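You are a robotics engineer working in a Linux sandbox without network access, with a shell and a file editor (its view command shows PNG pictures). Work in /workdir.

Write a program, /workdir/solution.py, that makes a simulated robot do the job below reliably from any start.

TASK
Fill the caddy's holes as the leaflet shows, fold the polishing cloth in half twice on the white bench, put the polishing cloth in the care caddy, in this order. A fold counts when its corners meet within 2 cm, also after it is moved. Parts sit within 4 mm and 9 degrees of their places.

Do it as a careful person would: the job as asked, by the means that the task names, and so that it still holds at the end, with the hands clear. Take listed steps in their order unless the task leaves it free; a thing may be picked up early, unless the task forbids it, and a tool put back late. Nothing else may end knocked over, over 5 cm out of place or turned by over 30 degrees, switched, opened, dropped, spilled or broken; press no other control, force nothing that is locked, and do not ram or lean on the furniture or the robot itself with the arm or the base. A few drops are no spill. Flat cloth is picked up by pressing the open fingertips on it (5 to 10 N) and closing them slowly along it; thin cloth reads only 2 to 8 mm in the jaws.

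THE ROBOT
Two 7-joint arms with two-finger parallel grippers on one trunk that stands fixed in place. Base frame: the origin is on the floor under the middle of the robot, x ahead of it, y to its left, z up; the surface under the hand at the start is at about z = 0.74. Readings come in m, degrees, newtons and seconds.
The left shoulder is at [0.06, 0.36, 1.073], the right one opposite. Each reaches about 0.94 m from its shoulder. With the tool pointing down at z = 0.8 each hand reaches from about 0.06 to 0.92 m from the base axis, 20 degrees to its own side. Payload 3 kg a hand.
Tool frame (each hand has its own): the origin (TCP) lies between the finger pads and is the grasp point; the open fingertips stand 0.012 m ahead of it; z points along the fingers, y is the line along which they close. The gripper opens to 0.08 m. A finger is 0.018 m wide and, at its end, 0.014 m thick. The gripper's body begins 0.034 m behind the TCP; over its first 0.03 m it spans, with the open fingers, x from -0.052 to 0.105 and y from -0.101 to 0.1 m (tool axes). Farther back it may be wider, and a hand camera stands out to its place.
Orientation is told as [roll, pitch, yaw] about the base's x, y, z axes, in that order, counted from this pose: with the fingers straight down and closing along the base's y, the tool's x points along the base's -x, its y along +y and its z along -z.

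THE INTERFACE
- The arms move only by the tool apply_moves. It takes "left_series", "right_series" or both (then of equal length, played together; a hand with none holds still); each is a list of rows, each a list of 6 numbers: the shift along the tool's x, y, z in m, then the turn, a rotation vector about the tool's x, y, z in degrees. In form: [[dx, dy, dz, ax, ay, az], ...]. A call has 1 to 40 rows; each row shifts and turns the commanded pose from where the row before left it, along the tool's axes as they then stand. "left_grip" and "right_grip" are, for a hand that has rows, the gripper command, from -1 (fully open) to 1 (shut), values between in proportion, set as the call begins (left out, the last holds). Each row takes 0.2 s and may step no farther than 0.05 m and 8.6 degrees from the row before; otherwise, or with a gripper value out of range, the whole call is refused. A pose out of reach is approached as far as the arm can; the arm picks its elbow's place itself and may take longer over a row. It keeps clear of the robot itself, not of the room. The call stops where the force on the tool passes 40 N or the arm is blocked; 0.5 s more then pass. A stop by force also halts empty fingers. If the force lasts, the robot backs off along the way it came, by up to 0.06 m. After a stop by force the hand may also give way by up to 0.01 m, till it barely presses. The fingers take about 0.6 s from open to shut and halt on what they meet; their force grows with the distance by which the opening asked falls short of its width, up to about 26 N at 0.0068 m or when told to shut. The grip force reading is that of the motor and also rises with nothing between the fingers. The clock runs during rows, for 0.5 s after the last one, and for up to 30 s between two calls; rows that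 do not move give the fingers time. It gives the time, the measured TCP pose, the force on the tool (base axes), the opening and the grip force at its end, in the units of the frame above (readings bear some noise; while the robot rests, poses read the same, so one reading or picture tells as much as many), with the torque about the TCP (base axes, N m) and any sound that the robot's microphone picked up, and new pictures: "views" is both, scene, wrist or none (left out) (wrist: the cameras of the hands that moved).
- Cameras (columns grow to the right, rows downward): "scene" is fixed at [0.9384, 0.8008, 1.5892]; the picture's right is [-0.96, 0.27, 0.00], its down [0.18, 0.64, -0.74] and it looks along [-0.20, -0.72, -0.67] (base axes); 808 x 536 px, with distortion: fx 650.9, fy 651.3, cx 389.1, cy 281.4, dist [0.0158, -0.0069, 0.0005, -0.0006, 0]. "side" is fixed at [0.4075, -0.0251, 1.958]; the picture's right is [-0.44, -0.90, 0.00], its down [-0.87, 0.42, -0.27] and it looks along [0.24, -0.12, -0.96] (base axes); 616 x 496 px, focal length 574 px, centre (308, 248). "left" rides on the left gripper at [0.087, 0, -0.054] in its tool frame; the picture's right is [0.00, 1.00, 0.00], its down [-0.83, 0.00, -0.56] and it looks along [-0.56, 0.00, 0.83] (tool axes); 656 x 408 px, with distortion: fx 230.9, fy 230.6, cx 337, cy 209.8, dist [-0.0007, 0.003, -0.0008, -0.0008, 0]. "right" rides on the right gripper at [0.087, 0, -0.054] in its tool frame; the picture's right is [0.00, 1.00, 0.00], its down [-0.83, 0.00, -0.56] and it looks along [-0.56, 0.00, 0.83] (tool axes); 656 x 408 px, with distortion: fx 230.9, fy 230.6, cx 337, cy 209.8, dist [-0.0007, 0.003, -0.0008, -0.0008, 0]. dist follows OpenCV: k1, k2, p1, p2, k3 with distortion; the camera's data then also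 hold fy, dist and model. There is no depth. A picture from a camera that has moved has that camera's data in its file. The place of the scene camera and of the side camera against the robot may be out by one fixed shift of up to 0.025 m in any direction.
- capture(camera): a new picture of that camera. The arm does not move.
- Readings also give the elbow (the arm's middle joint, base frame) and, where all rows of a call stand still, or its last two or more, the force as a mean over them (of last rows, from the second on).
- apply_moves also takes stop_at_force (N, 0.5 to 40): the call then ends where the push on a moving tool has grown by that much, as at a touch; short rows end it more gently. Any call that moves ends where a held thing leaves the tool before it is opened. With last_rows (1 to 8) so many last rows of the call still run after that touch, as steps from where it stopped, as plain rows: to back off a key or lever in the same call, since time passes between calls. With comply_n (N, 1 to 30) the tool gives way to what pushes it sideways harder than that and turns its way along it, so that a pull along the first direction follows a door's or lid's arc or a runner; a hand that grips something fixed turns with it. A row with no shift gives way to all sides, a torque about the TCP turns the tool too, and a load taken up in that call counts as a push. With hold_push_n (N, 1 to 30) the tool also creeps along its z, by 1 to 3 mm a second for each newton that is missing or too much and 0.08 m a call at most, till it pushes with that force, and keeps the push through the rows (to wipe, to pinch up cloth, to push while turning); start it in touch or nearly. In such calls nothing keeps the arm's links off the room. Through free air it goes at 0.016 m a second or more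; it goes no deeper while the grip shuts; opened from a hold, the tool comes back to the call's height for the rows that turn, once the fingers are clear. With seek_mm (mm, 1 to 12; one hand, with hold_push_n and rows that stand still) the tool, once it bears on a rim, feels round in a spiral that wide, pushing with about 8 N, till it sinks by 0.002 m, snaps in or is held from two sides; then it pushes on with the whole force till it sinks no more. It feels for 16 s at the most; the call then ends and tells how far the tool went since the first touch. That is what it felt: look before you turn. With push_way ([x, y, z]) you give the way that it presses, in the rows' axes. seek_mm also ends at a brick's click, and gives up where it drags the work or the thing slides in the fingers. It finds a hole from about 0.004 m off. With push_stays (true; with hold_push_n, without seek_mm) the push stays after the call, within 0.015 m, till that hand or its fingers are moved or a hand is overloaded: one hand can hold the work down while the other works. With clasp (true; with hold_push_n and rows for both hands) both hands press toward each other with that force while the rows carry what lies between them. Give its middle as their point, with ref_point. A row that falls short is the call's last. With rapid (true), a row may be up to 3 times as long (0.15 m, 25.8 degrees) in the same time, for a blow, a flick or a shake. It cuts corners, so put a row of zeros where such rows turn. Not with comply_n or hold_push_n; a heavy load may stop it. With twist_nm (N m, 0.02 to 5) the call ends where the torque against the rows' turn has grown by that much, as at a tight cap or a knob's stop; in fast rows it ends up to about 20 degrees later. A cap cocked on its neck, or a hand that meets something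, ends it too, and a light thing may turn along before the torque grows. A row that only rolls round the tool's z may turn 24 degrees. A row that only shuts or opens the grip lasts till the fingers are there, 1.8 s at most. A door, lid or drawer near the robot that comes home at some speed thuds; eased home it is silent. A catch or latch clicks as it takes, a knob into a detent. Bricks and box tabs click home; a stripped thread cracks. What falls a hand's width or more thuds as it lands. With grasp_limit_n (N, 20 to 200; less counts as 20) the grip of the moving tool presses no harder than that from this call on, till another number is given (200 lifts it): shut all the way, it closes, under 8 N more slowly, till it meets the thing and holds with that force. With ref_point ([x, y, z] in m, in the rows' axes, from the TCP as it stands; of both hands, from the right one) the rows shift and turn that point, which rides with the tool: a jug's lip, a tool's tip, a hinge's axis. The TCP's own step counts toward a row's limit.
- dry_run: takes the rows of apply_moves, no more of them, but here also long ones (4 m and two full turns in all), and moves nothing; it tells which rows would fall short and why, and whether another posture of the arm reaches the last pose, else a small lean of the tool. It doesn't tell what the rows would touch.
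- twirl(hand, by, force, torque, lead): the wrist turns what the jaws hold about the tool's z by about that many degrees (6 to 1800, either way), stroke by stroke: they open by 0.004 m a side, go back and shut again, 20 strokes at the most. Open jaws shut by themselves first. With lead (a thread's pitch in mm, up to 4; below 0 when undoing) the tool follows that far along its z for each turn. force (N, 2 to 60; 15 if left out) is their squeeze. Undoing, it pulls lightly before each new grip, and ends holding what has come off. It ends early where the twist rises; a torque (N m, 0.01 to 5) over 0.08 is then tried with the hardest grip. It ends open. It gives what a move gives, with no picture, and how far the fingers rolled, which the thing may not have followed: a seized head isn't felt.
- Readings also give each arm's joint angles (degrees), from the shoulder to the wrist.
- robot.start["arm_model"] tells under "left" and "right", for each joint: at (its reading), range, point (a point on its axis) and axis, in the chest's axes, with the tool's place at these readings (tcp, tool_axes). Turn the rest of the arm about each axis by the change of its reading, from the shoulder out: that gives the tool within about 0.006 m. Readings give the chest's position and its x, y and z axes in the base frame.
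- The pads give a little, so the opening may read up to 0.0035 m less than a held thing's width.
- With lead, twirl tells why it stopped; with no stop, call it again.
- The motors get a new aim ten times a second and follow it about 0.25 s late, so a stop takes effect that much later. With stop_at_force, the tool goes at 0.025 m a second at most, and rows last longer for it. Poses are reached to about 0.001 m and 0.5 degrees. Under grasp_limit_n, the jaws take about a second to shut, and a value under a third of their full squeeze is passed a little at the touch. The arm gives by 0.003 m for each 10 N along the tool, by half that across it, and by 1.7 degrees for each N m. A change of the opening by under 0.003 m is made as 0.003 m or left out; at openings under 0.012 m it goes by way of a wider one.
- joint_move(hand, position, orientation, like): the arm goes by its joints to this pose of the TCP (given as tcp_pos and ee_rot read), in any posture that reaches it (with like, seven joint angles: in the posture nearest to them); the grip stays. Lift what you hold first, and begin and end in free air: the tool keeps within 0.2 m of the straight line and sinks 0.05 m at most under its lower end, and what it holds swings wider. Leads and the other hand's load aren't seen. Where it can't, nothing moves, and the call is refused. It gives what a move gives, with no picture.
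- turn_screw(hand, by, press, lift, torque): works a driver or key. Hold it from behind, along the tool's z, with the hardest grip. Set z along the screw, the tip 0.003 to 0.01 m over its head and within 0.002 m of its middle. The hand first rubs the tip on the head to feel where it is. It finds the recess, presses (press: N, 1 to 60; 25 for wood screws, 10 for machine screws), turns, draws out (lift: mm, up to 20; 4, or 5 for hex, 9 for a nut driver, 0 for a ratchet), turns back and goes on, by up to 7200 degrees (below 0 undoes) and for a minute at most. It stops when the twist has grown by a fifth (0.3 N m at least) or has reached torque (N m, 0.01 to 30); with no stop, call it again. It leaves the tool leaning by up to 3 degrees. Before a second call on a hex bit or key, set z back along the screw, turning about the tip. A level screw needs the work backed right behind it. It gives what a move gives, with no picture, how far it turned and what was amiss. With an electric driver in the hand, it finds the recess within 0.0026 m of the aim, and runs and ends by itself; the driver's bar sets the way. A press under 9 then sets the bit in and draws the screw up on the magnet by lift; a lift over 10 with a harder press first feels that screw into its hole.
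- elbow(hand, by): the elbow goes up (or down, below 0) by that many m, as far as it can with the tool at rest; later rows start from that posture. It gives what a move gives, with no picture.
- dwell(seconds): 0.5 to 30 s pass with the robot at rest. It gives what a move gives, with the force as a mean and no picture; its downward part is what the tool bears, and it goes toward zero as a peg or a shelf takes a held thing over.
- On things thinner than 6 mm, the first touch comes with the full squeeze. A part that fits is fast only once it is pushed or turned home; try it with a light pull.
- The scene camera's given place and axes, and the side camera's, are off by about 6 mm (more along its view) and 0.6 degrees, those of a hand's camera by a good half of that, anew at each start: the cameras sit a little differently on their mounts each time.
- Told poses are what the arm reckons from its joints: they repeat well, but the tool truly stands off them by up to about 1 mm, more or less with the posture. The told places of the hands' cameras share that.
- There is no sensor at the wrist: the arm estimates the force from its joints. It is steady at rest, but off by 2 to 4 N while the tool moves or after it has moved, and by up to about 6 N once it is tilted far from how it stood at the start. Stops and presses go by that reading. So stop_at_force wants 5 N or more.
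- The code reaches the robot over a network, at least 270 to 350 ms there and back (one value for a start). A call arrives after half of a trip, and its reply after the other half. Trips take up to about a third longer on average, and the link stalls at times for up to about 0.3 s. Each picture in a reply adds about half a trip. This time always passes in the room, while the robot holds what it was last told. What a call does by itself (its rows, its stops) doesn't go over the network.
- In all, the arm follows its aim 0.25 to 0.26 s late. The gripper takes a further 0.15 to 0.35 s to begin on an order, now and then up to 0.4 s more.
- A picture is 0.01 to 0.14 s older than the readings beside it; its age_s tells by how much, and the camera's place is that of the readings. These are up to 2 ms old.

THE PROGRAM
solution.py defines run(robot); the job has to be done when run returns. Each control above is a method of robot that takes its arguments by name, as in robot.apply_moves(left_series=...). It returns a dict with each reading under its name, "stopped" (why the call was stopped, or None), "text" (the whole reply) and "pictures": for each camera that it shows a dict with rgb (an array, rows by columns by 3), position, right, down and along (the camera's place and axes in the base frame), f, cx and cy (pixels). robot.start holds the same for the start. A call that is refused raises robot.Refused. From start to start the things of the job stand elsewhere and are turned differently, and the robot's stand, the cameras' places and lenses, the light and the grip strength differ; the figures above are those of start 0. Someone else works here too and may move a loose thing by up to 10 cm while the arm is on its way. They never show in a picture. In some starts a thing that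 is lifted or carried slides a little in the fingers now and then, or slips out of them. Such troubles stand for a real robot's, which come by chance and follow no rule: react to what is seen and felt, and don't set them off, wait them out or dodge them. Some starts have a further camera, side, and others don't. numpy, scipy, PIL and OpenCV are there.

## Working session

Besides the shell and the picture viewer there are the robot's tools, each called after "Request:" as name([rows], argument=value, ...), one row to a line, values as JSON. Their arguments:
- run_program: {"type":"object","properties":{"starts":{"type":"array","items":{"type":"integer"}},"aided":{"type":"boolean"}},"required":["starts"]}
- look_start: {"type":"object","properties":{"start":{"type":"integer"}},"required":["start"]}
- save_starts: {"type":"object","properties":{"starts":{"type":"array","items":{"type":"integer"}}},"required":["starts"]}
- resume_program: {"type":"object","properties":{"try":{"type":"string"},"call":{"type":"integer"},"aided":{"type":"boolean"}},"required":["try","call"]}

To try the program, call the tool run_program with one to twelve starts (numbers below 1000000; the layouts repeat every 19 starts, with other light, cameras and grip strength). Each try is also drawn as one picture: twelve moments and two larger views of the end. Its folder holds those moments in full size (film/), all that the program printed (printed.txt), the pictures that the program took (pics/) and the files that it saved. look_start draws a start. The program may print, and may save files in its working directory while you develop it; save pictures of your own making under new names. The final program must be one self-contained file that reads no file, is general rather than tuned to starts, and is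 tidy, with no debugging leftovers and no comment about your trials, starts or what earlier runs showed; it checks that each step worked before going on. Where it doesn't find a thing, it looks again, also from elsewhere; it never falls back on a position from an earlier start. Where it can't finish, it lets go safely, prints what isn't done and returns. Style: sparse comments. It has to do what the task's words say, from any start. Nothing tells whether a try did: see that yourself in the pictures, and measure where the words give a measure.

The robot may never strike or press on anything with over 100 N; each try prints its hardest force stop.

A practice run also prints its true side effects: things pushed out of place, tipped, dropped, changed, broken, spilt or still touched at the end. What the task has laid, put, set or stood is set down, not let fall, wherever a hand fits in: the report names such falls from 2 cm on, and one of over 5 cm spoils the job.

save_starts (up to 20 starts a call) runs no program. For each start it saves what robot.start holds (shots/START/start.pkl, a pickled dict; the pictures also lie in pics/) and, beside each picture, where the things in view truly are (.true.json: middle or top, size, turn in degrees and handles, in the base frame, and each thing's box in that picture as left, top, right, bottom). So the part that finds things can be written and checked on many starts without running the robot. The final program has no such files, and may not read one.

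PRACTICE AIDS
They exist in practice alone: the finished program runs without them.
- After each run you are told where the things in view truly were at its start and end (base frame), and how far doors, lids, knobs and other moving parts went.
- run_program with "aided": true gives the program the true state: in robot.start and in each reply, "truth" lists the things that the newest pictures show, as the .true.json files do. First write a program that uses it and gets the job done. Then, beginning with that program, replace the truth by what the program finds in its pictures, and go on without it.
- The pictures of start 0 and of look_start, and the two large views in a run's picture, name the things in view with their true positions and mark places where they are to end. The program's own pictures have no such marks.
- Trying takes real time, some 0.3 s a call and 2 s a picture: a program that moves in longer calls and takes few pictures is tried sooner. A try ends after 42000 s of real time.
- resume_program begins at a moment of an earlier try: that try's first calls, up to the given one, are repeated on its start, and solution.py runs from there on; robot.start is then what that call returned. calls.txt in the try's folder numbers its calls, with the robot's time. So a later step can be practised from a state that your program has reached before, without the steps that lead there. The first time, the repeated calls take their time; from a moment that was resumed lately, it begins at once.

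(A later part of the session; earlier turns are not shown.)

```bash
cd /workdir; cat src/f_cloth.py src/z_run.py; cat dev/mc2.py; cat dev/case.py
```

```text
# Fingertip paths as advance and height in m, then the share of the scooping roll.
LAY = [(0, 0.135), (0.02, 0.118), (0.045, 0.098), (0.07, 0.075), (0.095, 0.05), (0.118, 0.026), (0.135, 0.012), (0.145, 0.008)]
PEEL = [(0.003, 0.03, 0.15), (0.007, 0.058, 0), (0.02, 0.095, 0), (0.042, 0.122, 0), (0.07, 0.133, 0)]
ARC = [(-0.111, 0.116), (-0.08, 0.1), (-0.058, 0.081), (-0.038, 0.06), (-0.022, 0.039), (-0.01, 0.019), (-0.003, 0.006), (0, 0)]
HANG = [(0.005, 0.025, 0.9), (0.02, 0.06, 0.7), (0.05, 0.1, 0.4), (0.07, 0.135, 0.15), (0.08, 0.17, 0), (0.08, 0.29, 0)]
DRAPE = [(-0.148, 0.128), (-0.118, 0.118), (-0.088, 0.102), (-0.063, 0.082), (-0.04, 0.056), (-0.023, 0.03), (-0.011, 0.01), (0, 0)]
SIDE = 0.302
# The least opening that tells of so many layers in the jaws.
LAYERS = {1: 0.0012, 2: 0.00175, 3: 0.00215, 4: 0.00283}
ROLL, LEAN = 25, 5
STRIP_OVER, SQUARE_OVER, GAP = 0.0163, 0.0228, 0.007
INSET, SPAN, LAND, ASIDE = 0.016, 0.114, 0.012, 0.03
# The weave's middle line lies this far ahead of the middles of the cloth's wavy left and right edge.
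WEAVE = (0.0033, -0.0007)
SHORT = 0.012


def by_tips(p, R):
    return p - TIP * R[:, 2], R


def astride(middle, yaw, half=0.131):
    """Both hands back to back on a line, the left one toward that bearing."""
    return {"left": by_tips(middle + heading(yaw) * half, ori(yaw - 180)), "right": by_tips(middle - heading(yaw) * half, ori(yaw))}


def sideways(hand, roll=0.0, lean=0.0):
    """Jaws closing along x with the camera outward; a roll tips the fingers away from the robot."""
    return about(Y, -ROLL * roll) @ ori(90 if hand == "right" else -90, lean)


def measures(c, length, width, within):
    """Whether the corners span a rectangle of that size."""
    sides = np.sort(norm(c - np.roll(c, 1, 0)))
    return abs(sides - [width, width, length, length]).max() < within


class Folder(Filler):
    """Folds the cloth and lays it in the caddy's tray."""

    def together(self, stands, **options):
        self.follow({h: [s[h] for s in stands] for h in stands[0]}, **options)
        return not self.reading["stopped"] and all(self.near(h, goal, 0.012) for h, goal in stands[-1].items())

    def has_cloth(self, hands, layers):
        return all(self.width(h) > LAYERS[layers] for h in hands)

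    def release(self, hands, opening=0.04):
        DBG.tag = 'loose'  #D
        self.rest(hands, 3, grip=opening)
        self.shift(hands, Z * 0.14, step=0.02)

    def see_cloth(self, yaw=90, ahead=0.02, z=1.0, level=FLAT):
        """The cloth's border from above, once it lies in the picture's middle and clear of the fingers."""
        for attempt in range(6):
            if self.cloth is None:
                self.cloth = rough_cloth(self.look(SURVEY + [((0.55, 0.15, 1.05), 60)]))
                continue
            stand = at(self.cloth + heading(yaw) * ahead, z)
            lean = max((-20, -12, -4), key=lambda a: min(ease("right", stand, ori(yaw, a)), 0.02))
            view = self.look([(stand, yaw)], lean=lean)[0]
            border, area = outline(view, self.cloth, level)
            before, self.cloth = self.cloth, border.mean(0) if area > 0.008 else None
            if self.cloth is not None and norm(self.cloth - before) < 0.04:
                if attempt > 1 or view.sees(view.project(border + unit(border - self.cloth) * 0.004)).all():
                    return border
                L('# note cloth cut off')  #D
        raise Trouble("the cloth was not found")

    def drag(self, p, yaw, to, turn=0.0):
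        """Press the open fingertips on the cloth and slide it; the left hand does so where the right one would strain."""
        DBG.tag = 'drag'  #D
        hand = max(("right", "left"), key=lambda h: min(0.012, *(ease(h, *by_tips(q, DOWN)) for q in (p, to))))
        if hand == "left":
            self.park("right")
            yaw -= 180
        self.travel(hand, p + Z * 0.06, ori(yaw), grip=0.08)
        self.go(hand, p + Z * (TIP + 0.006), ori(yaw), step=0.02)
        for _ in range(3):
            self.rest([hand], 5, hold_push_n=6.5)
            z = self.pose(hand)[0][2]
            if z < p[2] + TIP + 0.0025:
                break
        way = [(at(q, z), ori(yaw + turn)) for q in (p + 0.3 * (to - p), to + unit(to - p) * 0.0015)]
        self.follow({hand: way}, step=0.008, turn=4, hold_push_n=6.5)
        self.shift([hand], Z * 0.08, step=0.02)
        self.cloth = at(to, FLAT) + about(Z, turn) @ at(self.cloth - p, 0)

    def lift_middle(self):
        """Pinch both ends of the flat cloth's middle line and lift it; return that line's middle and bearing."""
        for _ in range(6):
            DBG.tag = 'flat'  #D
            border = self.see_cloth(180, 0.05, 1.04)
            c = corners(border, 0)
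            DBG.cloth('flat', c)  #D
            if not measures(c, SIDE, SIDE, 0.04):
                raise Trouble("the cloth does not lie flat")
            left, right = ((c[i] + c[3 - i]) / 2 + unit(c[3 - i] - c[i]) * WEAVE[i] for i in (0, 1))
            middle, yaw = (left + right) / 2, bearing(left - right)
            lack = 0.012 - ease("right", *astride(middle, yaw)["right"])
            if lack > 0:
                spot = c[1] + unit(middle - c[1]) * 0.075
                self.drag(spot, yaw + 45, spot + unit(c[1] - middle) * (lack + 0.015))
                continue
            for hand in ("right", "left"):
                self.posture(hand, *ELBOW_OUT[hand])
            DBG.tag = 'pinch'  #D
            for hand in ("right", "left"):
                self.travel(hand, *astride(at(middle, 0.9), yaw, 0.14)[hand], grip=0.04)
            self.together([astride(middle + Z * 0.05, yaw)] * 3, views="wrist")
            if unmoved(self.view("right"), border, 0.005) and self.together([astride(middle + Z * 0.001, yaw)], step=0.02):
                for count, opening in ((3, None), (1, 0.028), (1, 0.016), (4, 0.0)):
                    self.rest(HANDS, count, grip=opening, hold_push_n=7)
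                L('# held', mm([self.width(h) for h in HANDS]))  #D
                way = [astride(middle + Z * z, yaw) for z in (0.015, 0.04, 0.075, 0.11, 0.145, 0.16)]
                if max(map(self.width, HANDS)) < 0.003 and self.has_cloth(HANDS, 1):
                    DBG.tag = 'hoist'  #D
                    if self.together(way) and self.has_cloth(HANDS, 1):
                        return middle, yaw
                    self.together([astride(middle + Z * 0.008, yaw)], step=0.02)
            L('# pinch again')  #D
            self.release(HANDS, 0.05)
        raise Trouble("the cloth could not be pinched")

    def lane(self):
        """y of the strip's fold: clear of the other things and within the left arm's reach."""
        balls = self.balls()
        balls = balls[(balls[:, 0] < self.edge + np.where(balls[:, 2] > 0.78, 0.385, 0.32)) & (balls[:, 2] > BENCH)]
        y = (balls[:, 1] + balls[:, 3] + np.where(balls[:, 2] > HOLDER_TOP, 0.12, 0.043)).max(initial=-0.05)
        while ease("left", *astride(np.array([self.edge + 0.135, y, FLAT]), 0)["left"]) < 0.02 and y < 0.2:
            y += 0.005
        return y

    def first_fold(self):
        """Lift the middle line and lay the doubled cloth down with one end over the bench's edge."""
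        middle, yaw = self.lift_middle()
        hem = np.array([self.edge - STRIP_OVER + 0.1505, self.lane() + 0.155, FLAT])
        way = [astride(middle + (hem + Y * 0.02 - middle) * u + Z * 0.16, yaw * (1 - u)) for u in np.linspace(0, 1, 14)[1:]]
        turned = self.together(way + way[-1:] * 3)
        DBG.tag = 'lay'  #D
        if not (turned and self.together([astride(hem - Y * u + Z * z, 0) for u, z in LAY])):
            raise Trouble("the doubled cloth could not be laid down")
        self.release(HANDS, 0.05)
        (left, _), (right, _) = self.pose("left"), self.pose("right")
        DBG.tag = 'apart'  #D
        self.together([{"left": (left + a, ori(turn - 180)), "right": (right + b, ori(turn))} for a, b, turn in (
            ([0, 0.08, 0.02], [0, -0.04, 0.06], 10), ([-0.02, 0.2, 0.05], [0.04, -0.06, 0.08], 50), ([-0.06, 0.28, 0.08], [0.1, -0.06, 0.1], 90))])
        self.cloth = hem - Y * 0.08

    def overhang(self, border, y, length):
        """How far cloth of that length overhangs the bench at this y, judged by its near and by its far end."""
        x = border[abs(border[:, 1] - y) < 0.008, 0] - self.edge
        return -x.min(initial=1), length - x.max(initial=0)

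    def scoop(self, border, spots, lean, over, layers):
        """Slip a finger under the cloth where it overhangs the bench's edge, at a y for each hand, and close on it."""
        def stand(out, z, roll=1.0, opening=0.08):
            turns = {h: sideways(h, roll, lean) for h in spots}
            return {h: by_tips(np.array([self.edge - GAP - out, spots[h], FLAT + z]) + R[:, 1] * np.sign(R[0, 1]) * opening / 2, R)
                    for h, R in turns.items()}

        for hand in spots:
            self.posture(hand, *ELBOW_OUT[hand])
        DBG.tag = 'to scoop'  #D
        ahead = np.clip(self.edge - 0.49, -0.08, 0)
        way = [stand(ahead, 0.16, 0), stand(0.75 * ahead, 0.08, 0), stand(0, 0.03, 0.3), stand(over + 0.01, 0.015, 0.7),
               stand(over + 0.006, -0.021)]
        if not (self.together(way[:1] * 3, step=0.025, turn=5, views="wrist") and unmoved(self.view("right"), border, 0.015)):
            return False
        ready = self.together(way[1:], step=0.025, turn=5)
        DBG.tag = 'scoop'  #D
        if ready and self.together([stand(0.001, -0.021), stand(0, 0.003)], step=0.005):
            for opening in (0.062, 0.044, 0.026):
                self.together([stand(0, 0.003, 1, opening)], step=0.004, grip=opening)
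            self.rest(spots, 1, grip=0.013)
            self.rest(spots, 3, grip=0.0)
            DBG.peek(self, spots)  #D
            L('# scooped', mm([self.width(h) for h in spots]))  #D
            if self.has_cloth(spots, layers):
                if self.together([stand(0, 0.012, 0.7, 0.013)] * 3) and self.has_cloth(spots, layers):
                    return True
                L('# lifted short', mm([self.width(h) for h in spots]))  #D
                self.together([stand(0, 0.005, 1, 0.026)], step=0.004)
            self.rest(spots, 3, grip=0.08)
            self.together(way[3:4], step=0.01)
        self.together(way[2::-1], step=0.02, grip=0.08)
        return False

    def second_fold(self):
        """Take the strip's near corners and lay them on the far ones."""
        wanted = STRIP_OVER
        for attempt in range(10):
            DBG.tag = 'strip'  #D
            border = self.see_cloth()
            c = corners(border, 0)
            DBG.cloth('strip', c)  #D
            if not measures(c, SIDE, SIDE / 2, 0.03):
                raise Trouble("the first fold did not come out even")
            skew, y = bearing(c[2] + c[3] - c[0] - c[1]), c[0, 1] - INSET
            # The raised loop along the fold looks longer from above than it is.
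            over, inner = max(self.overhang(border, y, SIDE)), max(self.overhang(border, y - SPAN, SIDE)) - 0.006
            L('# over', mm([over, inner]), 'skew %.1f' % skew, 'edge err', mm(self.edge - DBG.edge()))  #D
            if abs(skew) > 4 or max(abs(over - wanted), 0.4 * abs(inner - wanted)) > 0.0025 + 0.0005 * attempt:
                length = 0.7 * over + 0.3 * inner + self.cloth[0] - self.edge if abs(skew) <= 4 else SIDE / 2
                goal = [self.edge - wanted + length, np.clip(self.cloth[1], self.lane() + 0.07, self.lane() + 0.09), FLAT]
                self.drag(self.cloth, 90 + skew, np.array(goal), -skew * (abs(skew) > 2))
            elif self.scoop(border, {"right": y - SPAN, "left": y}, LEAN, over + 0.002, 2):
                break
            else:
                wanted = min(wanted + 0.002, STRIP_OVER + 0.005)
        else:
            raise Trouble("the strip's corners could not be gripped")

        def stand(p, roll=0.0):
            return {h: by_tips(p - Y * SPAN * (h == "right"), sideways(h, roll, LEAN)) for h in HANDS}

        start, pull = np.array([self.edge - GAP, y, FLAT]), 0.0
        DBG.cloth('scooped', origin=start)  #D
        while ease("right", *stand(start + X * (0.265 - pull))["right"]) < 0.015 and pull < 0.08:
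            pull += 0.005
        DBG.tag = 'lift'  #D
        way = [stand(start + X * (u - pull * z / 0.133) + Z * z, roll) for u, z, roll in PEEL]
        lifted = self.together(way + way[-1:] * 2, step=0.02, views="wrist")
        border, area = outline(self.view("right"), start + X * 0.2)
        if not (lifted and area and self.has_cloth(HANDS, 1)):
            raise Trouble("the strip's corners could not be lifted")
        far = corner(border, 45)
        DBG.cloth('lifted %.3f' % pull, origin=far)  #D
        end = far - X * (over - GAP + SHORT) - Y * INSET + Z * LAND
        DBG.tag = 'arc'  #D
        if not self.together([stand(end + X * u + Z * z) for u, z in ARC], step=0.02):
            raise Trouble("the strip's corners could not be brought across")
        DBG.peek(self, HANDS)  #D
        DBG.cloth('landed', origin=far)  #D
        self.release(HANDS)
        self.cloth = far - [0.075, 0.075, 0]

    def take_square(self):
        """Turn the square's loose edges to the robot, slide them over the bench's edge and grip them."""
        DBG.tag = 'square'  #D
        c = corners(self.see_cloth(z=0.95), 0)
        DBG.cloth('square', c)  #D
        if not measures(c, SIDE / 2, SIDE / 2, 0.03):
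            raise Trouble("the second fold did not come out even")
        yaw = bearing(c[3] - c[0])
        spot = (c[0] + c[3]) / 2 + heading(yaw - 90) * 0.045
        self.drag(spot, yaw + 90, np.array([self.edge + 0.04 - SQUARE_OVER, self.lane() + 0.085, FLAT]), 90 - yaw)
        wanted = SQUARE_OVER
        for attempt in range(12):
            DBG.tag = 'edge'  #D
            border = self.see_cloth(z=0.95)
            c = corners(border, 0)
            middle, skew = (c[0] + c[1]) / 2, bearing(c[0] - c[1]) - 90
            # The flap droops, so only the far end tells how long it is.
            over = self.overhang(border, middle[1] + ASIDE, 0.15)[1]
            DBG.cloth('edge %.1f skew %.1f' % (over * 1000, skew), origin=np.array([self.edge, middle[1] + ASIDE, FLAT]))  #D
            excess = over - wanted
            if abs(excess) > 0.0025 + 0.0003 * attempt or abs(skew) > 10:
                spot = middle + heading(skew) * max(0.045, 0.03 + over)
                self.drag(spot, 180 + skew, spot + X * excess, -skew * (abs(skew) > 10))
            elif self.scoop(border, {"right": middle[1] + ASIDE}, 0, over, 4):
                return np.array([self.edge - GAP, middle[1] + ASIDE, FLAT + 0.003]), over - GAP
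            else:
                wanted = min(wanted + 0.001, SQUARE_OVER + 0.003)
        raise Trouble("the folded cloth could not be gripped")

    def lay_in_tray(self):
        tips, flap = self.take_square()
        DBG.cloth('scooped4', origin=tips)  #D
        DBG.tag = 'hang'  #D
        way = [by_tips(tips + X * u + Z * z, sideways("right", roll)) for u, z, roll in HANG]
        self.follow({"right": way[:-1] + [drawn_in("right", *way[-1], 0.025)]}, step=0.025)
        DBG.tag = 'carry'  #D
        yaw = self.caddy[2] % 180
        views = self.look([(at(self.caddy, 1.05) - heading(yaw) * 0.06, yaw)], ())
        DBG.cloth('hung')  #D
        if rough_caddy(views, [], self.caddy) is not self.caddy:
            L('# note caddy doubted')  #D
            self.renew(self.look_at(at(self.caddy, 0), (), 1.05))
        middle, yaw = self.tray(), self.caddy[2] % 180
        R = ori(yaw)
        end = middle + R[:, 1] * (0.06 - flap) + heading(yaw) * 0.55 * ASIDE + Z * LAND
        way = [by_tips(end + R[:, 1] * u + Z * z, R) for u, z in DRAPE]
        DBG.tag = 'tray'  #D
        if not (self.travel("right", at(way[0][0], 1.04), R, ()) and self.has_cloth(["right"], 3)):
            raise Trouble("the folded cloth could not be carried to the caddy")
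        self.follow({"right": [(at(way[0][0], 0.93), R)] * 3 + way}, step=0.02)
        DBG.peek(self, ['right']); DBG.cloth('down')  #D
        self.release(["right"])
        self.cloth = middle
        for _ in range(4):
            DBG.tag = 'end'  #D
            border = self.see_cloth(z=0.97, level=TRAY + 0.005)
            local = (border - middle) @ about(Z, yaw)[:, :2]
            DBG.cloth('END %s %s %s' % (mm(local.min(0)), mm(local.max(0)), round(wrap(yaw - self.caddy[2]))))  #D
            if (abs(local) < TRAY_HALF).all():
                return
            off = about(Z, yaw)[:, :2] @ (local.min(0) + local.max(0)) / 2
            spot = middle + heading(yaw) * 0.02 + Z * 0.005
            if norm(off) < 0.004 or norm(off) > 0.07:
                break
            self.drag(spot + off, yaw, spot)
        raise Trouble("the cloth does not lie wholly in the caddy's tray")


def withdraw(job):
    """Lower whatever is still held till it bears on something, let go and take the hands away."""
    hands = [h for h in HANDS if job.asked[h] == 0]
    if hands:
        job.shift(hands, Z * min(0.0, 0.765 - min(job.pose(h)[0][2] for h in hands)), step=0.01, stop_at_force=6)
        job.release(hands, 0.05)
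    for hand in HANDS:
        job.park(hand)


def run(robot):
    job = Folder(robot)
    steps = [("fill the caddy's holes", job.fill), ("fold the cloth once", job.first_fold),
             ("fold the cloth a second time", job.second_fold), ("put the cloth in the caddy", job.lay_in_tray)]
    steps = DBG.begin(job, steps)  #D
    for i, (_, step) in enumerate(steps):
        try:
            step()
        except (Trouble, robot.Refused) as trouble:
            L('!! crash', traceback.format_exc())  #D
            print(f"Stopped: {trouble}. Not done: {'; '.join(name for name, _ in steps[i:])}.")
            break
    withdraw(job)
    L('## clock', job.reading['clock'])  #D
# lying parts that have rolled until they meet something
import sys,time; sys.path.insert(0,'/workdir/dev')
from mc import *
rng=np.random.default_rng(int(sys.argv[2])); C=collections.Counter(); logs=[]; m.L=lambda *a:logs.append(a); worst=0
for i in range(int(sys.argv[1])):
    name=list(m.KINDS)[i%6]; n=rng.integers(19); j=job(n,name); p0=j.parts[name][0]; T=truth(n)
    x=j.edge+.35+.185; j.leaflet=m.slab_balls(np.array([x-.085,j.caddy[1]+.25,m.BENCH])+np.array([.635,0,1])*.1325,np.array([.635,0,1])*.1325,m.Y*.23,.004); B=j.balls(name); low=B[B[:,2]<.78]
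    def ok(c,ax):
        own=m.part_balls(name,c-ax*m.height(name)/2,ax); return c[0]>j.edge+.02 and (m.norm(own[:,None,:2]-low[:,:2])-own[:,3:]-low[:,3]).min()>0
    while True:
        u=rng.random(); c=p0+(m.at(j.caddy,0)-p0)*u+rng.normal(size=3)*.04; ax=m.heading(rng.uniform(0,360)); tray=abs(((c-m.at(j.caddy,0))@m.about(m.Z,j.caddy[2]))[:2]).max()<.13
        c=m.at(c,(m.TRAY if tray else m.BENCH)+m.radius(name))
        if ok(c,ax) and c[0]<x-.1: break
    d=np.cross(m.Z,ax)*.002*rng.choice([-1,1])
    for k in range(int(rng.exponential(25))):
        if ok(c+d,ax): c=c+d
        else:
            a2=[a for a in (m.about(m.Z,t)@ax for t in (3,-3)) if ok(c+d*.5,a)]
            if a2: ax=a2[0]; c=c+d*.5
    j.parts[name]=(c-ax*m.height(name)/2,ax); logs.clear(); t=time.time()
    j.follow=j.play=j.search=j.park=lambda *a,**k:True
    if j.plan(name,True): g=logs[-1][-1]; r=('hole' if g[2]==m.SOCKET else 'stand' if g[2]==m.BENCH else 'relay')+('+roll' if logs[-1][5] else '')
    elif j.nudge(name): r='press' if [l for l in logs if l[0]=='# nudge'][0][5] else 'push'
    else:
        r='noroll' if not any(l[0]=='# plan' for l in logs) else 'nohand'
        for o in list(j.parts):
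            if o!=name and m.norm((j.parts[o][0]-c)[:2])<.16: del j.parts[o]
        if j.plan(name,True) or j.nudge(name): r='aside'
        else: print(n,name,tray,r,c.round(3),round(m.bearing(ax)),((c-m.at(j.caddy,0))@m.about(m.Z,j.caddy[2]))[:2].round(3),round(m.wrap(m.bearing(ax)-j.caddy[2])))
    worst=max(worst,time.time()-t); C['tray' if tray else 'bench',r]+=1
print(sorted(C.items()),worst)
# case.py RUN:START:name[:k] ... rebuild the job at the k-th search for that part, then plan
import sys,time; sys.path.insert(0,'/workdir/dev')
from mc import *; from tags import pics; import cv2
def view(j,x):
    P=dict(x['pics']['right']); P['rgb']=cv2.imread(f"{x['dir']}/pics/{x['no']}_right.png")[...,::-1]; j.reading={**x,'pictures':{'right':P}}; return j.view('right')
def case(arg):
    run,s,key,*k=arg.split(':'); name=next(n for n in m.KINDS if n.startswith(key)); r=pics(run,s); j=m.Filler(F(int(s))); m.L=lambda *a:None
    V=[view(j,x) for x in r[:6]]; j.find_caddy(V,m.rough_caddy(V,m.KINDS),True); j.leaflet=m.find_leaflet(V); j.edge=m.find_edge(V)
    I=[];i=0
    while i<len(r)-2:
        if all(x['tag']=='search '+name and 'right' in x['pics'] for x in r[i:i+3]) and np.ptp([x['right_tcp_pos'][1] for x in r[i:i+3]])<.15 and np.ptp([x['right_tcp_pos'][2] for x in r[i:i+3]])<.03: I.append(i); i+=3
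        else: i+=1
    i=I[min(int(k[0]),len(I)-1) if k else min(1,len(I)-1)]; m.DBG.T=r[0]['truth']; h=m.DBG.true('marker holder'); j.holder=np.r_[h['centre'][:2],h['yaw']+90]; m.DBG.T=r[i+2]['truth']
    for n in m.KINDS:
        t=m.DBG.true(n)
        if n!=name and t['tilt']<5:
            if m.norm(np.array(t['centre'][:2])-m.hole_place(j.caddy,n)[:2])<.005: j.seated.append(n)
            else: j.parts[n]=(np.array(t['centre'])-m.Z*m.height(n)/2,m.Z)
    V=[view(j,x) for x in r[i:i+3]]; c=np.mean([x['right_tcp_pos'] for x in r[i:i+3]],0); m.L=lambda *a:print('   ',*a); t=m.DBG.true(name)
    print(arg,i,t['centre'],t['tilt'],'local',((t['centre']-m.at(j.caddy,0))@m.about(m.Z,j.caddy[2]))[:2].round(3),'holder',m.DBG.true('marker holder')['centre'],j.holder.round(3))
    j.locate(V,(c[0]-.2,c[0]+.2,c[1]-.2,c[1]+.2),[name]); j.follow=j.play=j.search=j.park=lambda *a,**k:True
    return j,name,V
if __name__=='__main__':
    ims=[]
    for arg in sys.argv[1:]:
        j,name,V=case(arg)
        if name in j.parts:
            pl=j.plan(name,True)
            if pl: print('    p',pl[2].p)
            else: print('    nudge',j.nudge(name))
        v=V[1]; im=np.uint8(np.clip(v.rgb[...,::-1]*170,0,255)).copy(); uv=v.project(np.array(m.DBG.true(name)['centre'])).astype(int); x0,y0=np.clip(uv[0]-110,0,436),np.clip(uv[1]-80,0,248)
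        im=cv2.resize(im[y0:y0+160,x0:x0+220],None,fx=2,fy=2,interpolation=cv2.INTER_CUBIC); cv2.putText(im,arg,(5,20),0,.6,(0,255,255),2); ims.append(im)
    from mont import tile; cv2.imwrite('/workdir/v/case.png',tile(ims,4,440,320))
```

```bash
cd /workdir; cat src/b1_view.py src/b2_parts.py src/b3_cloth.py
```

```text
# Mean and spread of log(red/green), log(blue/green) and log brightness, against the bench's white.
COLOURS = {
    "blue": (-0.45, 0.55, -0.2, 0.25, 0.25, 0.7), "brown": (0.40, -0.28, -0.75, 0.14, 0.17, 0.55),
    "black": (0.02, 0.02, -1.7, 0.14, 0.15, 0.65), "label": (0.01, -0.01, 0.0, 0.08, 0.09, 0.45),
    "white": (0.0, 0.02, 0.1, 0.07, 0.08, 0.4), "grey": (0.02, 0.0, -0.35, 0.07, 0.08, 0.35),
    "green": (-0.58, -0.43, -0.65, 0.25, 0.18, 0.55), "cream": (0.12, -0.22, 0.0, 0.07, 0.10, 0.35),
    "red": (0.92, -0.1, -0.4, 0.28, 0.2, 0.6), "yellow": (0.23, -1.1, -0.1, 0.14, 0.33, 0.55),
    "tan": (0.26, -0.43, -0.2, 0.08, 0.13, 0.4), "hole": (0.31, -0.44, -1.5, 0.16, 0.25, 0.65),
    "cloth": (-0.55, -0.04, -0.34, 0.2, 0.1, 0.4),
}


def grid(*axes):
    return np.stack(np.meshgrid(*axes, indexing="ij"), -1)


def sample(image, uv):
    flat = uv.reshape(-1, 2).astype(np.float32)
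    padded = np.resize(flat, (-(-len(flat) // 1024), 1024, 2))
    values = cv2.remap(image, padded, None, cv2.INTER_LINEAR)
    return values.reshape(-1, *image.shape[2:])[:len(flat)].reshape(uv.shape[:-1] + image.shape[2:])


def greenish(tone):
    red, blue = tone[..., 0], tone[..., 1]
    return (red < -0.13) & (blue < 0.15 - 0.2 * red) & (blue > -0.25)


class View:
    """A picture with its camera; `fix` is that camera's mounting error, shared between its views."""

    def __init__(self, picture, fix, tool=None, opening=0.08):
        self.fix, self.tool, self.cache = fix, tool, {}
        self.given = np.array(picture["position"], float)
        self.axes = Rot.from_matrix(np.array([picture[k] for k in ("right", "down", "along")]).T).as_matrix()
        self.f = np.array([picture["f"], picture.get("fy", picture["f"])])
        self.middle = np.array([picture["cx"], picture["cy"]])
        self.dist = np.array(picture.get("dist", np.zeros(5)), float)
        rgb = picture["rgb"].astype(np.float32)
        self.free = np.zeros(rgb.shape[:2], np.float32)
        self.free[3:-3, 3:-3] = 1
        if tool is not None:
            for side in (-1, 1):
                corners = [[x, side * (opening / 2 + y), z] for x in (-0.011, 0.011)
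                           for y, z in ((-0.001, 0.013), (0.016, 0.013), (-0.001, -0.012), (0.004, -0.05), (0.032, -0.05))]
                outline = cv2.convexHull(self.project(tool[0] + corners @ tool[1].T).astype(np.int32))
                cv2.fillConvexPoly(self.free, outline, 0)
        spots = self.project(grid(np.arange(0.3, 1.0, 0.008), np.arange(-0.5, 0.5, 0.008), [BENCH]))
        seen = sample(rgb, spots)[self.sees(spots)]
        seen = seen[seen.max(1) < 1.38 * seen.min(1)]
        white = np.median(seen[seen[:, 1] >= np.percentile(seen[:, 1], 40)], 0) if len(seen) > 30 else np.full(3, 160)
        self.rgb = (rgb / white).astype(np.float32)
        log = np.log(cv2.GaussianBlur(self.rgb, (0, 0), 0.6) + 0.04)
        self.tone = np.dstack([log[..., 0] - log[..., 1], log[..., 2] - log[..., 1], log.max(2)])

    def place(self, fix=None):
        fix = self.fix if fix is None else fix
        return self.given + self.axes @ fix[:3], self.axes @ Rot.from_rotvec(fix[3:]).as_matrix()

    def project(self, points, fix=None):
        eye, axes = self.place(fix)
        q = (points - eye) @ axes
        x, y = (np.clip(q[..., i] / np.maximum(q[..., 2], 1e-4), -2.5, 2.5) for i in (0, 1))
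        k1, k2, p1, p2, k3 = self.dist
        r2 = x * x + y * y
        k = 1 + r2 * (k1 + r2 * (k2 + r2 * k3))
        bent = [x * k + 2 * p1 * x * y + p2 * (r2 + 2 * x * x), y * k + 2 * p2 * x * y + p1 * (r2 + 2 * y * y)]
        return np.where(q[..., 2:] > 0.01, np.stack(bent, -1) * self.f + self.middle, -99)

    def rays(self, uv):
        flat = cv2.undistortPoints(((uv - self.middle) / self.f).reshape(-1, 1, 2), np.eye(3), self.dist)[:, 0]
        return unit(np.c_[flat, np.ones(len(flat))] @ self.place()[1].T)

    def sees(self, uv):
        return sample(self.free, uv) > 0.99

    def bare(self):
        return cv2.erode(np.float32(~greenish(self.tone)), np.ones((5, 5)))

    def like(self, colour):
        if colour not in self.cache:
            mean, spread = np.float32(COLOURS[colour]).reshape(2, 3)
            self.cache[colour] = np.exp(-0.25 * (((self.tone - mean) / spread) ** 2).sum(2)) * self.free
        return self.cache[colour]


def from_above(views, image_of, points):
    """Mean of an image over the views that see each point, and the number of those views."""
    total, count = 0, 0
    for view in views:
        uv = view.project(points)
        seen = view.sees(uv)
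        total, count = total + sample(image_of(view), uv) * seen, count + seen
    return (total / np.maximum(count, 1)).astype(np.float32), count


def hole_place(caddy, name, z=RIM):
    """The caddy's pose is x, y and the bearing from its middle to the row of holes."""
    return at(caddy, z) + heading(caddy[2]) * 0.1023 + heading(caddy[2] + 90) * KINDS[name].hole[0] / 1000


def find_box(views, z, size, last=None, holes=(), beside=None):
    """Rough pose (x, y, yaw) of a wooden box whose top lies at z and has the holes (x, y, radius), or None.

    With its last pose given it is sought near there, and that pose is kept unless another fits clearly better.
    """
    cell = 0.003
    points = grid(np.arange(0.15, 1.1, cell), np.arange(-0.8, 0.45, cell), [z])[:, :, 0]
    wood = from_above(views, lambda v: (v.like("tan") + v.like("hole") - 0.5) * v.bare(), points)[0]
    dark = from_above(views, lambda v: v.like("hole") - v.like("tan"), points)[0]
    barred = np.zeros(wood.shape, bool) if last is None else norm(points - at(last, z)) > 0.12
    if beside is not None:
        barred |= (abs((points - at(beside, 0)) @ about(Z, beside[2])[:, :2]) < 0.145).all(-1)
    span = np.arange(-60, 61) * cell
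    found = []
    for yaw in np.arange(-180, 180, 2.0) if last is None else last[2] + np.arange(-30, 31, 2.0):
        local = grid(span, span) @ about(Z, yaw)[:2, :2]
        beyond = (abs(local) - np.array(size) / 2).max(2)
        inside, outside = (beyond < 0) & (beyond > -0.02), (beyond > 0.008) & (beyond < 0.025)
        score = cv2.filter2D(wood, -1, np.float32(inside / inside.sum() - outside / outside.sum()))
        pattern = np.zeros(beyond.shape, np.float32)
        for x, y, r in holes:
            gap = norm(local - [x, y]) - r
            disc, ring = gap < -0.001, (gap > 0.002) & (gap < 0.008)
            pattern += (disc / disc.sum() - ring / ring.sum()) / (len(holes) + 2)
        score = np.where(barred, -1, score + cv2.filter2D(dark, -1, pattern))
        found.append((score.max(), np.r_[points.reshape(-1, 3)[score.argmax(), :2], yaw]))
        if last is not None and yaw == last[2]:
            found.append((score[norm(points - at(last, z)) < 0.008].max() + 0.08, last))
            DBG.old = found[-1][0]  #D
    score, pose = max(found, key=lambda f: f[0])
    DBG.box = score  #D
    return pose if score > 0.3 else last


def rough_caddy(views, empty, last=None):
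    return find_box(views, RIM, CADDY, last, [(*hole_place((0, 0, 0), name)[:2], KINDS[name].hole[1] / 1000) for name in empty])


def spot_hole(view, guess, r, within):
    """Pixel of the middle of an empty hole near the guess, or None."""
    ring = heading(np.arange(0, 360, 10.0))
    eye = view.place()[0]
    if eye[2] - RIM < 0.45 * norm(eye - guess):
        return None
    lip = 1.2 * norm(eye - guess) / view.f[0]
    for reach in (within, within / 4, within / 16):
        span = np.linspace(-reach, reach, 13)
        tries = guess + grid(span, span, [0.0]).reshape(-1, 1, 3)
        inner, outer = (view.project(tries + ring * (r + d)) for d in (-lip, lip))
        step = np.clip(sample(view.tone, outer)[..., 2] - sample(view.tone, inner)[..., 2], -0.3, 0.7)
        step *= np.minimum(2 * sample(view.like("tan"), view.project(tries + ring * (r + 2 * lip))), 1)
        i = step.mean(1).argmax()
        guess = tries[i, 0]
    return view.project(guess) if (step[i] > 0.12).mean() > 0.7 and view.sees(inner[i]).mean() > 0.8 else None


def fit_caddy(sightings, caddy, fix=None):
    """Caddy pose from hole sightings (view, name, pixel); with `fix`, the camera's mounting too."""
    def misses(x):
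        mount = x[3:] if fix is not None else None
        seen = [(v.project(hole_place(x, n), mount) - uv) / (0.3 + 0.12 / norm(v.given - hole_place(x, n)))
                for v, n, uv in sightings]
        return np.concatenate(seen + [[(x[2] - caddy[2]) / 2], x[3:] / np.repeat([0.004, 0.007], 3)[:len(x) - 3]])

    start = np.r_[caddy, [] if fix is None else fix]
    x = least_squares(misses, start, loss="soft_l1", x_scale=np.where(np.arange(len(start)) == 2, 1, 0.004)).x
    DBG.res = misses(x)[:2 * len(sightings)]  #D
    if fix is not None:
        fix[:] = x[3:]
    return x[:3]


def side_frame(view, feet, axes):
    eye = view.place()[0] - feet
    toward = unit(eye - (eye * axes).sum(-1, keepdims=True) * axes)
    return eye, toward, np.cross(axes, toward)


def colour_fit(view, name, feet, axes):
    """How well the colours match a part at each pose (foot, axis), and the share of it in view."""
    marks = []
    for lo, hi, r, colour in KINDS[name].bands:
        pale = colour in ("label", "white", "grey")
        for h in np.linspace(lo, hi, 5 if hi - lo > 30 else 3)[1:-1]:
            for side in (-1, 1):
                marks.append((h, 0.82 * r, 0.57 * r * side, colour, 0.35 if pale else 1.0))
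                marks += [] if pale else [(h, 0, (1.15 * r + 4) * side, colour, -0.6)]
    marks += [(hi, 0.4 * r * side, 0, colour, 0.7 if pale else 2.0) for side in (-1, 1)]
    h, front, aside, colours, weight = (np.array(column) for column in zip(*marks))
    eye, toward, across = side_frame(view, feet, axes)
    uv = view.project(feet[:, None] + np.c_[h, front, aside] / 1000 @ np.stack([axes, toward, across], 1))
    facing = (unit(eye - axes * hi / 2000) * axes).sum(1, keepdims=True)
    weight = weight * np.where(h == hi, np.maximum(facing, 0) ** 3, np.minimum(3 * (1 - facing ** 2) + 0.1, 1))
    match = sum((sample(view.like(c), uv[:, colours == c]) * weight[:, colours == c]).sum(1) for c in set(colours))
    share = np.maximum(weight, 0)
    return match / share.sum(1), (view.sees(uv) * share).sum(1) / share.sum(1)


def outline_fit(view, name, feet, axes, blur):
    """Contrast across the part's outline and band edges; blur is the half step in pixels."""
    bands = KINDS[name].bands
    eye, toward, across = side_frame(view, feet, axes)
    along = (eye * axes).sum(-1)
    total = count = 0
    for lo, hi, r, colour in bands:
        r, last = r / 1000, hi == bands[-1][1]
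        cos = np.minimum(r / np.maximum((eye * toward).sum(-1), 1e-6), 1)[:, None]
        points, ways = [], []
        for side in (-1, 1):
            out = toward * cos + side * across * np.sqrt(1 - cos ** 2)
            for h in np.linspace(lo, hi, 2 + max(2, int(hi - lo) // 8))[1:-1]:
                points.append(feet + axes * h / 1000 + out * r)
                ways.append(out)
        for h, sign in ((lo, -1), (hi, 1)):
            open_end = (last if sign > 0 else lo == 0) & (sign * (along - h / 1000) > 0)
            if len(bands) > 2 and h == bands[2][1]:
                continue
            for turn in np.linspace(-1.1, 1.1, 7):
                out = np.where(open_end[:, None], -1, 1) * toward * np.cos(turn) + across * np.sin(turn)
                points.append(feet + axes * h / 1000 + out * r)
                ways.append(np.where(open_end[:, None], out, sign * axes))
        points, ways = np.stack(points, 1), np.stack(ways, 1)
        uv = view.project(points)
        step = unit(view.project(points + ways * 0.001) - uv) * blur
        contrast = norm(sample(view.rgb, uv + step) - sample(view.rgb, uv - step))
        inside = sample(view.like(colour), uv - step * (1 + 1 / blur))
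        total = total + (contrast / (contrast + 0.4) * np.sqrt(inside) * view.sees(uv + step)).sum(1)
        count += uv.shape[1]
    return total / count


def climb(score, start, spread, rounds=7, count=120):
    """Seek the best score near the start by ever narrower random tries."""
    rng = np.random.default_rng(0)
    best, scale = np.array(start, float), 1.0
    for _ in range(rounds):
        tries = best + rng.normal(size=(count, len(best))) * spread * scale
        tries[0] = best
        scores = score(tries, scale)
        best, scale = tries[np.argsort(scores)[-max(3, count // 20):]].mean(0), scale * 0.6
    return best


def agreement(views, name, feet, axes, outlined=True):
    match, seen = np.sum([colour_fit(v, name, feet, axes) for v in views], 0)
    if outlined:
        match = 0.5 * match + sum(outline_fit(v, name, feet, axes, 1.5) for v in views)
    return match / (seen + 0.3)


def refine_part(views, name, foot, axis, within=0.004):
    """Best pose near the given one, and how well it agrees with the views."""
    upright = axis[2] > 0.99
    half = height(name) / 2
    side = X if upright else unit(np.cross(Z, axis))

    def poses(x):
        if upright:
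            return np.c_[x, np.full(len(x), foot[2])], np.tile(Z, (len(x), 1))
        axes = unit(axis + (side * x[:, 3:4] + np.cross(axis, side) * x[:, 4:5]) / half)
        return x[:, :3] - axes * half, axes

    def score(x, scale):
        feet, axes = poses(x)
        sunk = np.maximum(BENCH + radius(name) * norm(axes[:, :2]) - np.minimum(feet[:, 2], (feet + axes * half)[:, 2]), 0)
        return sum(outline_fit(v, name, feet, axes, max(1.0, 0.7 * within * scale * v.f[0] / norm(v.given - foot)))
                   + 0.2 * scale * colour_fit(v, name, feet, axes)[0] for v in views) - 50 * sunk

    start = foot[:2] if upright else np.r_[foot + axis * half, 0, 0]
    feet, axes = poses(climb(score, start, within, *((7, 60) if upright else (9, 250)))[None])
    quality = agreement(views, name, feet, axes)[0]
    axis = unit(at(axes[0], 0)) if abs(axes[0, 2]) < 0.14 else axes[0]
    return feet[0] + (axes[0] - axis) * half, axis, quality


def held_pose(view, name, foot, axis):
    """Pose of a part that may have slid or swung between the pads."""
    tcp, R = view.tool
    tries = grid(np.arange(-0.006, 0.034, 0.001), np.arange(-50, 51) * 0.02).reshape(-1, 2)
    swing = Rot.from_rotvec(R[:, 1] * tries[:, 1:])
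    feet, axes = tcp + swing.apply(foot - tcp - axis * tries[:, :1]), swing.apply(axis)
    score = outline_fit(view, name, feet, axes, 2.0) + 0.5 * colour_fit(view, name, feet, axes)[0]
    i = (score - 0.033 * np.log1p(((tries / [0.002, 0.015]) ** 2).sum(1))).argmax()
    DBG.held = (mm(tries[i, 0]), round(np.degrees(tries[i, 1]), 1), 0, round(float(score[i]), 2), round(float(score[norm(tries).argmin()]), 2))  #D
    return feet[i], axes[i]


def seek_part(views, name, box, askew, taken, floors):
    """Best pose of a part, upright or else askew, within the box (x0, x1, y0, y1) and not inside the taken balls.

    floors: gives the places above or below some spots where the part could stand.
    """
    step = 0.006 if askew else 0.004
    spots = grid(np.arange(box[0], box[1], step), np.arange(box[2], box[3], step), [0.0]).reshape(-1, 3)
    lo, hi, _, colour = KINDS[name].bands[int(name == "marker")]
    band = (lo + hi) / 2000
    if askew:
        lying = [(radius(name) + dz, (0, -0.28, 0.28), 10) for dz in (0, 0.012, 0.03)]
        feet = axes = np.zeros((0, 3))
        for level, rises, turn in lying + [(band + dz, (2.5, 5), 20) for dz in (0.004, 0.034)]:
            middles = spots + Z * (BENCH + level)
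            middles = middles[np.argsort(from_above(views, lambda v: v.like(colour), middles)[0])[-120:]]
            ways = unit(np.vstack([heading(np.arange(0, 360, turn)) + Z * rise for rise in rises]))
            feet = np.vstack([feet, (middles[:, None] - ways * band).reshape(-1, 3)])
            axes = np.vstack([axes, np.tile(ways, (len(middles), 1))])
        lowest = feet[:, 2] + np.minimum(axes[:, 2], 0) * height(name) - radius(name) * norm(axes[:, :2])
        keep = lowest > BENCH - 0.008
    else:
        feet = floors(name, spots)
        axes = np.tile(Z, (len(feet), 1))
        keep = from_above(views, lambda v: v.like(colour), feet + Z * band)[0] > 0.1
    for ball in taken:
        keep &= norm(feet + axes * band - ball[:3]) > ball[3] + 0.005
    feet, axes = feet[keep], axes[keep]
    if not len(feet):
        return None, None, 0.0
    best = np.argsort(agreement(views, name, feet, axes, outlined=False))[-1500:]
    feet, axes = feet[best], axes[best]
    scores = agreement(views, name, feet, axes)
    found = []
    for _ in range(4):
        i = scores.argmax()
        found.append(refine_part(views, name, feet[i], axes[i], step * 0.8))
        scores[(norm(feet - feet[i]) < 0.02) & (axes @ axes[i] > 0.9)] = -1
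    DBG.alt = sorted(round(float(f[2]), 2) for f in found)  #D
    return max(found, key=lambda f: f[2])


def part_balls(name, foot, axis):
    return np.array([[*(foot + axis * h / 1000), r / 1000] for lo, hi, r, _ in KINDS[name].bands
                     for h in np.linspace(lo + min(r, 4), hi - 0.6 * r, 1 + int((hi - lo) / 8))])


def slab_balls(middle, a, b, r=0.002):
    u, v = (np.linspace(-1, 1, int(norm(side) / 0.007) + 2) for side in (a, b))
    points = middle + grid(u, v).reshape(-1, 2) @ [a, b]
    return np.c_[points, np.full(len(points), r)]


def find_leaflet(views):
    """Balls covering the leaflet's sloping face, from features matched between the views."""
    sift, matcher, marks, points = cv2.SIFT_create(contrastThreshold=0.02), cv2.BFMatcher(), [], []
    for view in views:
        grey = np.uint8(np.clip(view.rgb.mean(2) * 170, 0, 255))
        keys, codes = sift.detectAndCompute(grey, np.uint8(view.free))
        marks.append((view.place()[0], view.rays(np.array([k.pt for k in keys])), codes))
    for i, (a, rays_a, codes_a) in enumerate(marks):
        for b, rays_b, codes_b in marks[:i]:
            for m, second in matcher.knnMatch(codes_a, codes_b, k=2):
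                u, v = rays_a[m.queryIdx], rays_b[m.trainIdx]
                if m.distance < 0.85 * second.distance and u @ v < 0.995:
                    s, t = np.linalg.lstsq(np.c_[u, -v], b - a, rcond=None)[0]
                    if min(s, t) > 0.05 and norm(a + s * u - b - t * v) < 0.003:
                        points.append(a + s * u)
    points = np.reshape(points, (-1, 3))
    points = points[(abs(points - [0.95, 0, 0.885]) < [0.3, 0.55, 0.125]).all(1)]
    best = []
    for yaw in np.arange(-30, 30.1, 1.0):
        feet = points @ heading(yaw) - (points[:, 2] - BENCH) * LEAFLET_SLOPE
        for foot in feet:
            best = max(best, points[abs(feet - foot) < 0.004], key=len)
            if len(best) == (abs(feet - foot) < 0.004).sum():
                ahead, offset = heading(yaw), foot
    if len(best) < 12:
        return None
    left = np.cross(Z, ahead)
    lo, hi = np.percentile(best @ left, [3, 97])
    DBG.leaf = (len(best), len(points), bearing(ahead), ahead * offset + left * (lo + hi) / 2, hi - lo, np.linalg.lstsq(np.c_[best[:, 2], best @ left, np.ones(len(best))], best @ ahead, rcond=None)[0][0])  #D
    rise = (ahead * LEAFLET_SLOPE + Z) * 0.1325
    return slab_balls(at(ahead * offset + left * (lo + hi) / 2, BENCH) + rise, rise, left * max(0.43 - (hi - lo) / 2, 0.23), 0.004)


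def find_edge(views):
    """x of the white bench's near edge."""
    xs, ys = np.arange(0.17, 0.66, 0.001), np.arange(-0.25, 0.25, 0.01)
    points, found = grid(xs, ys, [BENCH])[:, :, 0], []
    for view in views:
        uv = view.project(points)
        light = sample(view.rgb, uv).min(2)
        step = np.roll(light, -2, 0) - np.roll(light, 2, 0)
        lit = ndimage.minimum_filter1d(sample(view.like("white"), uv), 9, axis=0)
        for j, y in enumerate(ys):
            peaks = np.flatnonzero((step[:, j] > 0.15) & (np.roll(lit[:, j], -9) > 0.4) & np.roll(view.sees(uv[:, j]), 6)
                                   & (step[:, j] == ndimage.maximum_filter1d(step[:, j], 11)))
            found += [(xs[i - 4:i + 5] @ step[i - 4:i + 5, j] / step[i - 4:i + 5, j].sum(), y) for i in peaks if 4 < i < len(xs) - 12]
    found = np.reshape(found, (-1, 2))
    close = max((found[abs(found[:, 0] - x) < 0.004] for x in found[:, 0]), key=len, default=[])
    return np.median(close[:, 0]) if len(close) >= 12 else None


def outline(view, near, z=FLAT, reach=0.26):
    """Border points of the cloth around a spot, seen from above, and its area; no points if it is not there."""
    cell = 0.001
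    span = np.arange(-reach, reach, cell)
    points = at(near, z) + grid(span, span, [0.0])[:, :, 0]
    uv = view.project(points)
    green = greenish(sample(view.tone, uv)) & view.sees(uv)
    green = cv2.morphologyEx(np.uint8(green), cv2.MORPH_OPEN, np.ones((2, 2), np.uint8), anchor=(0, 0))
    border = max(cv2.findContours(green, cv2.RETR_EXTERNAL, cv2.CHAIN_APPROX_NONE)[0], key=cv2.contourArea, default=np.zeros((0, 1, 2), int))
    return points[border[:, 0, 1], border[:, 0, 0]], cv2.contourArea(border) * cell ** 2 if len(border) else 0.0


def rough_cloth(views):
    """Middle of the cloth, or None."""
    points = grid(np.arange(0.25, 0.95, 0.005), np.arange(-0.6, 0.6, 0.005), [FLAT])[:, :, 0]
    cover = cv2.GaussianBlur(from_above(views, lambda v: v.like("cloth"), points)[0], (0, 0), 12)
    return points[np.unravel_index(cover.argmax(), cover.shape)] if cover.max() > 0.15 else None


def corner(border, toward):
    """The corner that points to that bearing, where the two edges beside it meet."""
    tip = border[(border @ heading(toward)).argmax()]
    gap, side = norm(border - tip), (border - tip) @ heading(toward + 90)
    normals, offsets = [], []
    for sign in (-1, 1):
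        edge = border[(gap > 0.006) & (gap < 0.03) & (sign * side > 0), :2]
        if len(edge) < 8:
            return tip
        normals.append(np.linalg.svd(edge - edge.mean(0), full_matrices=False)[2][1])
        offsets.append(normals[-1] @ edge.mean(0))
    meet = at(np.linalg.lstsq(normals, offsets, rcond=None)[0], tip[2])
    return meet if norm(meet - tip) < 0.006 else tip


def corners(border, yaw):
    """Near-left, near-right, far-right and far-left corner of a cloth that lies roughly along that bearing."""
    turned = cv2.minAreaRect(np.float32(border[:, :2]))[2]
    yaw += (turned - yaw + 45) % 90 - 45
    return np.array([corner(border, yaw + a) for a in (135, 225, 315, 45)])


def unmoved(view, border, within):
    """Whether the cloth's border near this camera is still where it was."""
    near = norm((border - view.given)[:, :2]) < 0.19
    border, out = border[near], unit(border[near] - border.mean(0)) * within
    inner, outer = view.project(border - out), view.project(border + out)
    step = (sample(view.tone, outer) - sample(view.tone, inner))[view.sees(inner) & view.sees(outer), 0]
    L('# unmoved', len(step), round((step > 0.12).mean(), 2))  #D
    return len(step) > 50 and (step > 0.12).mean() > 0.6
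```

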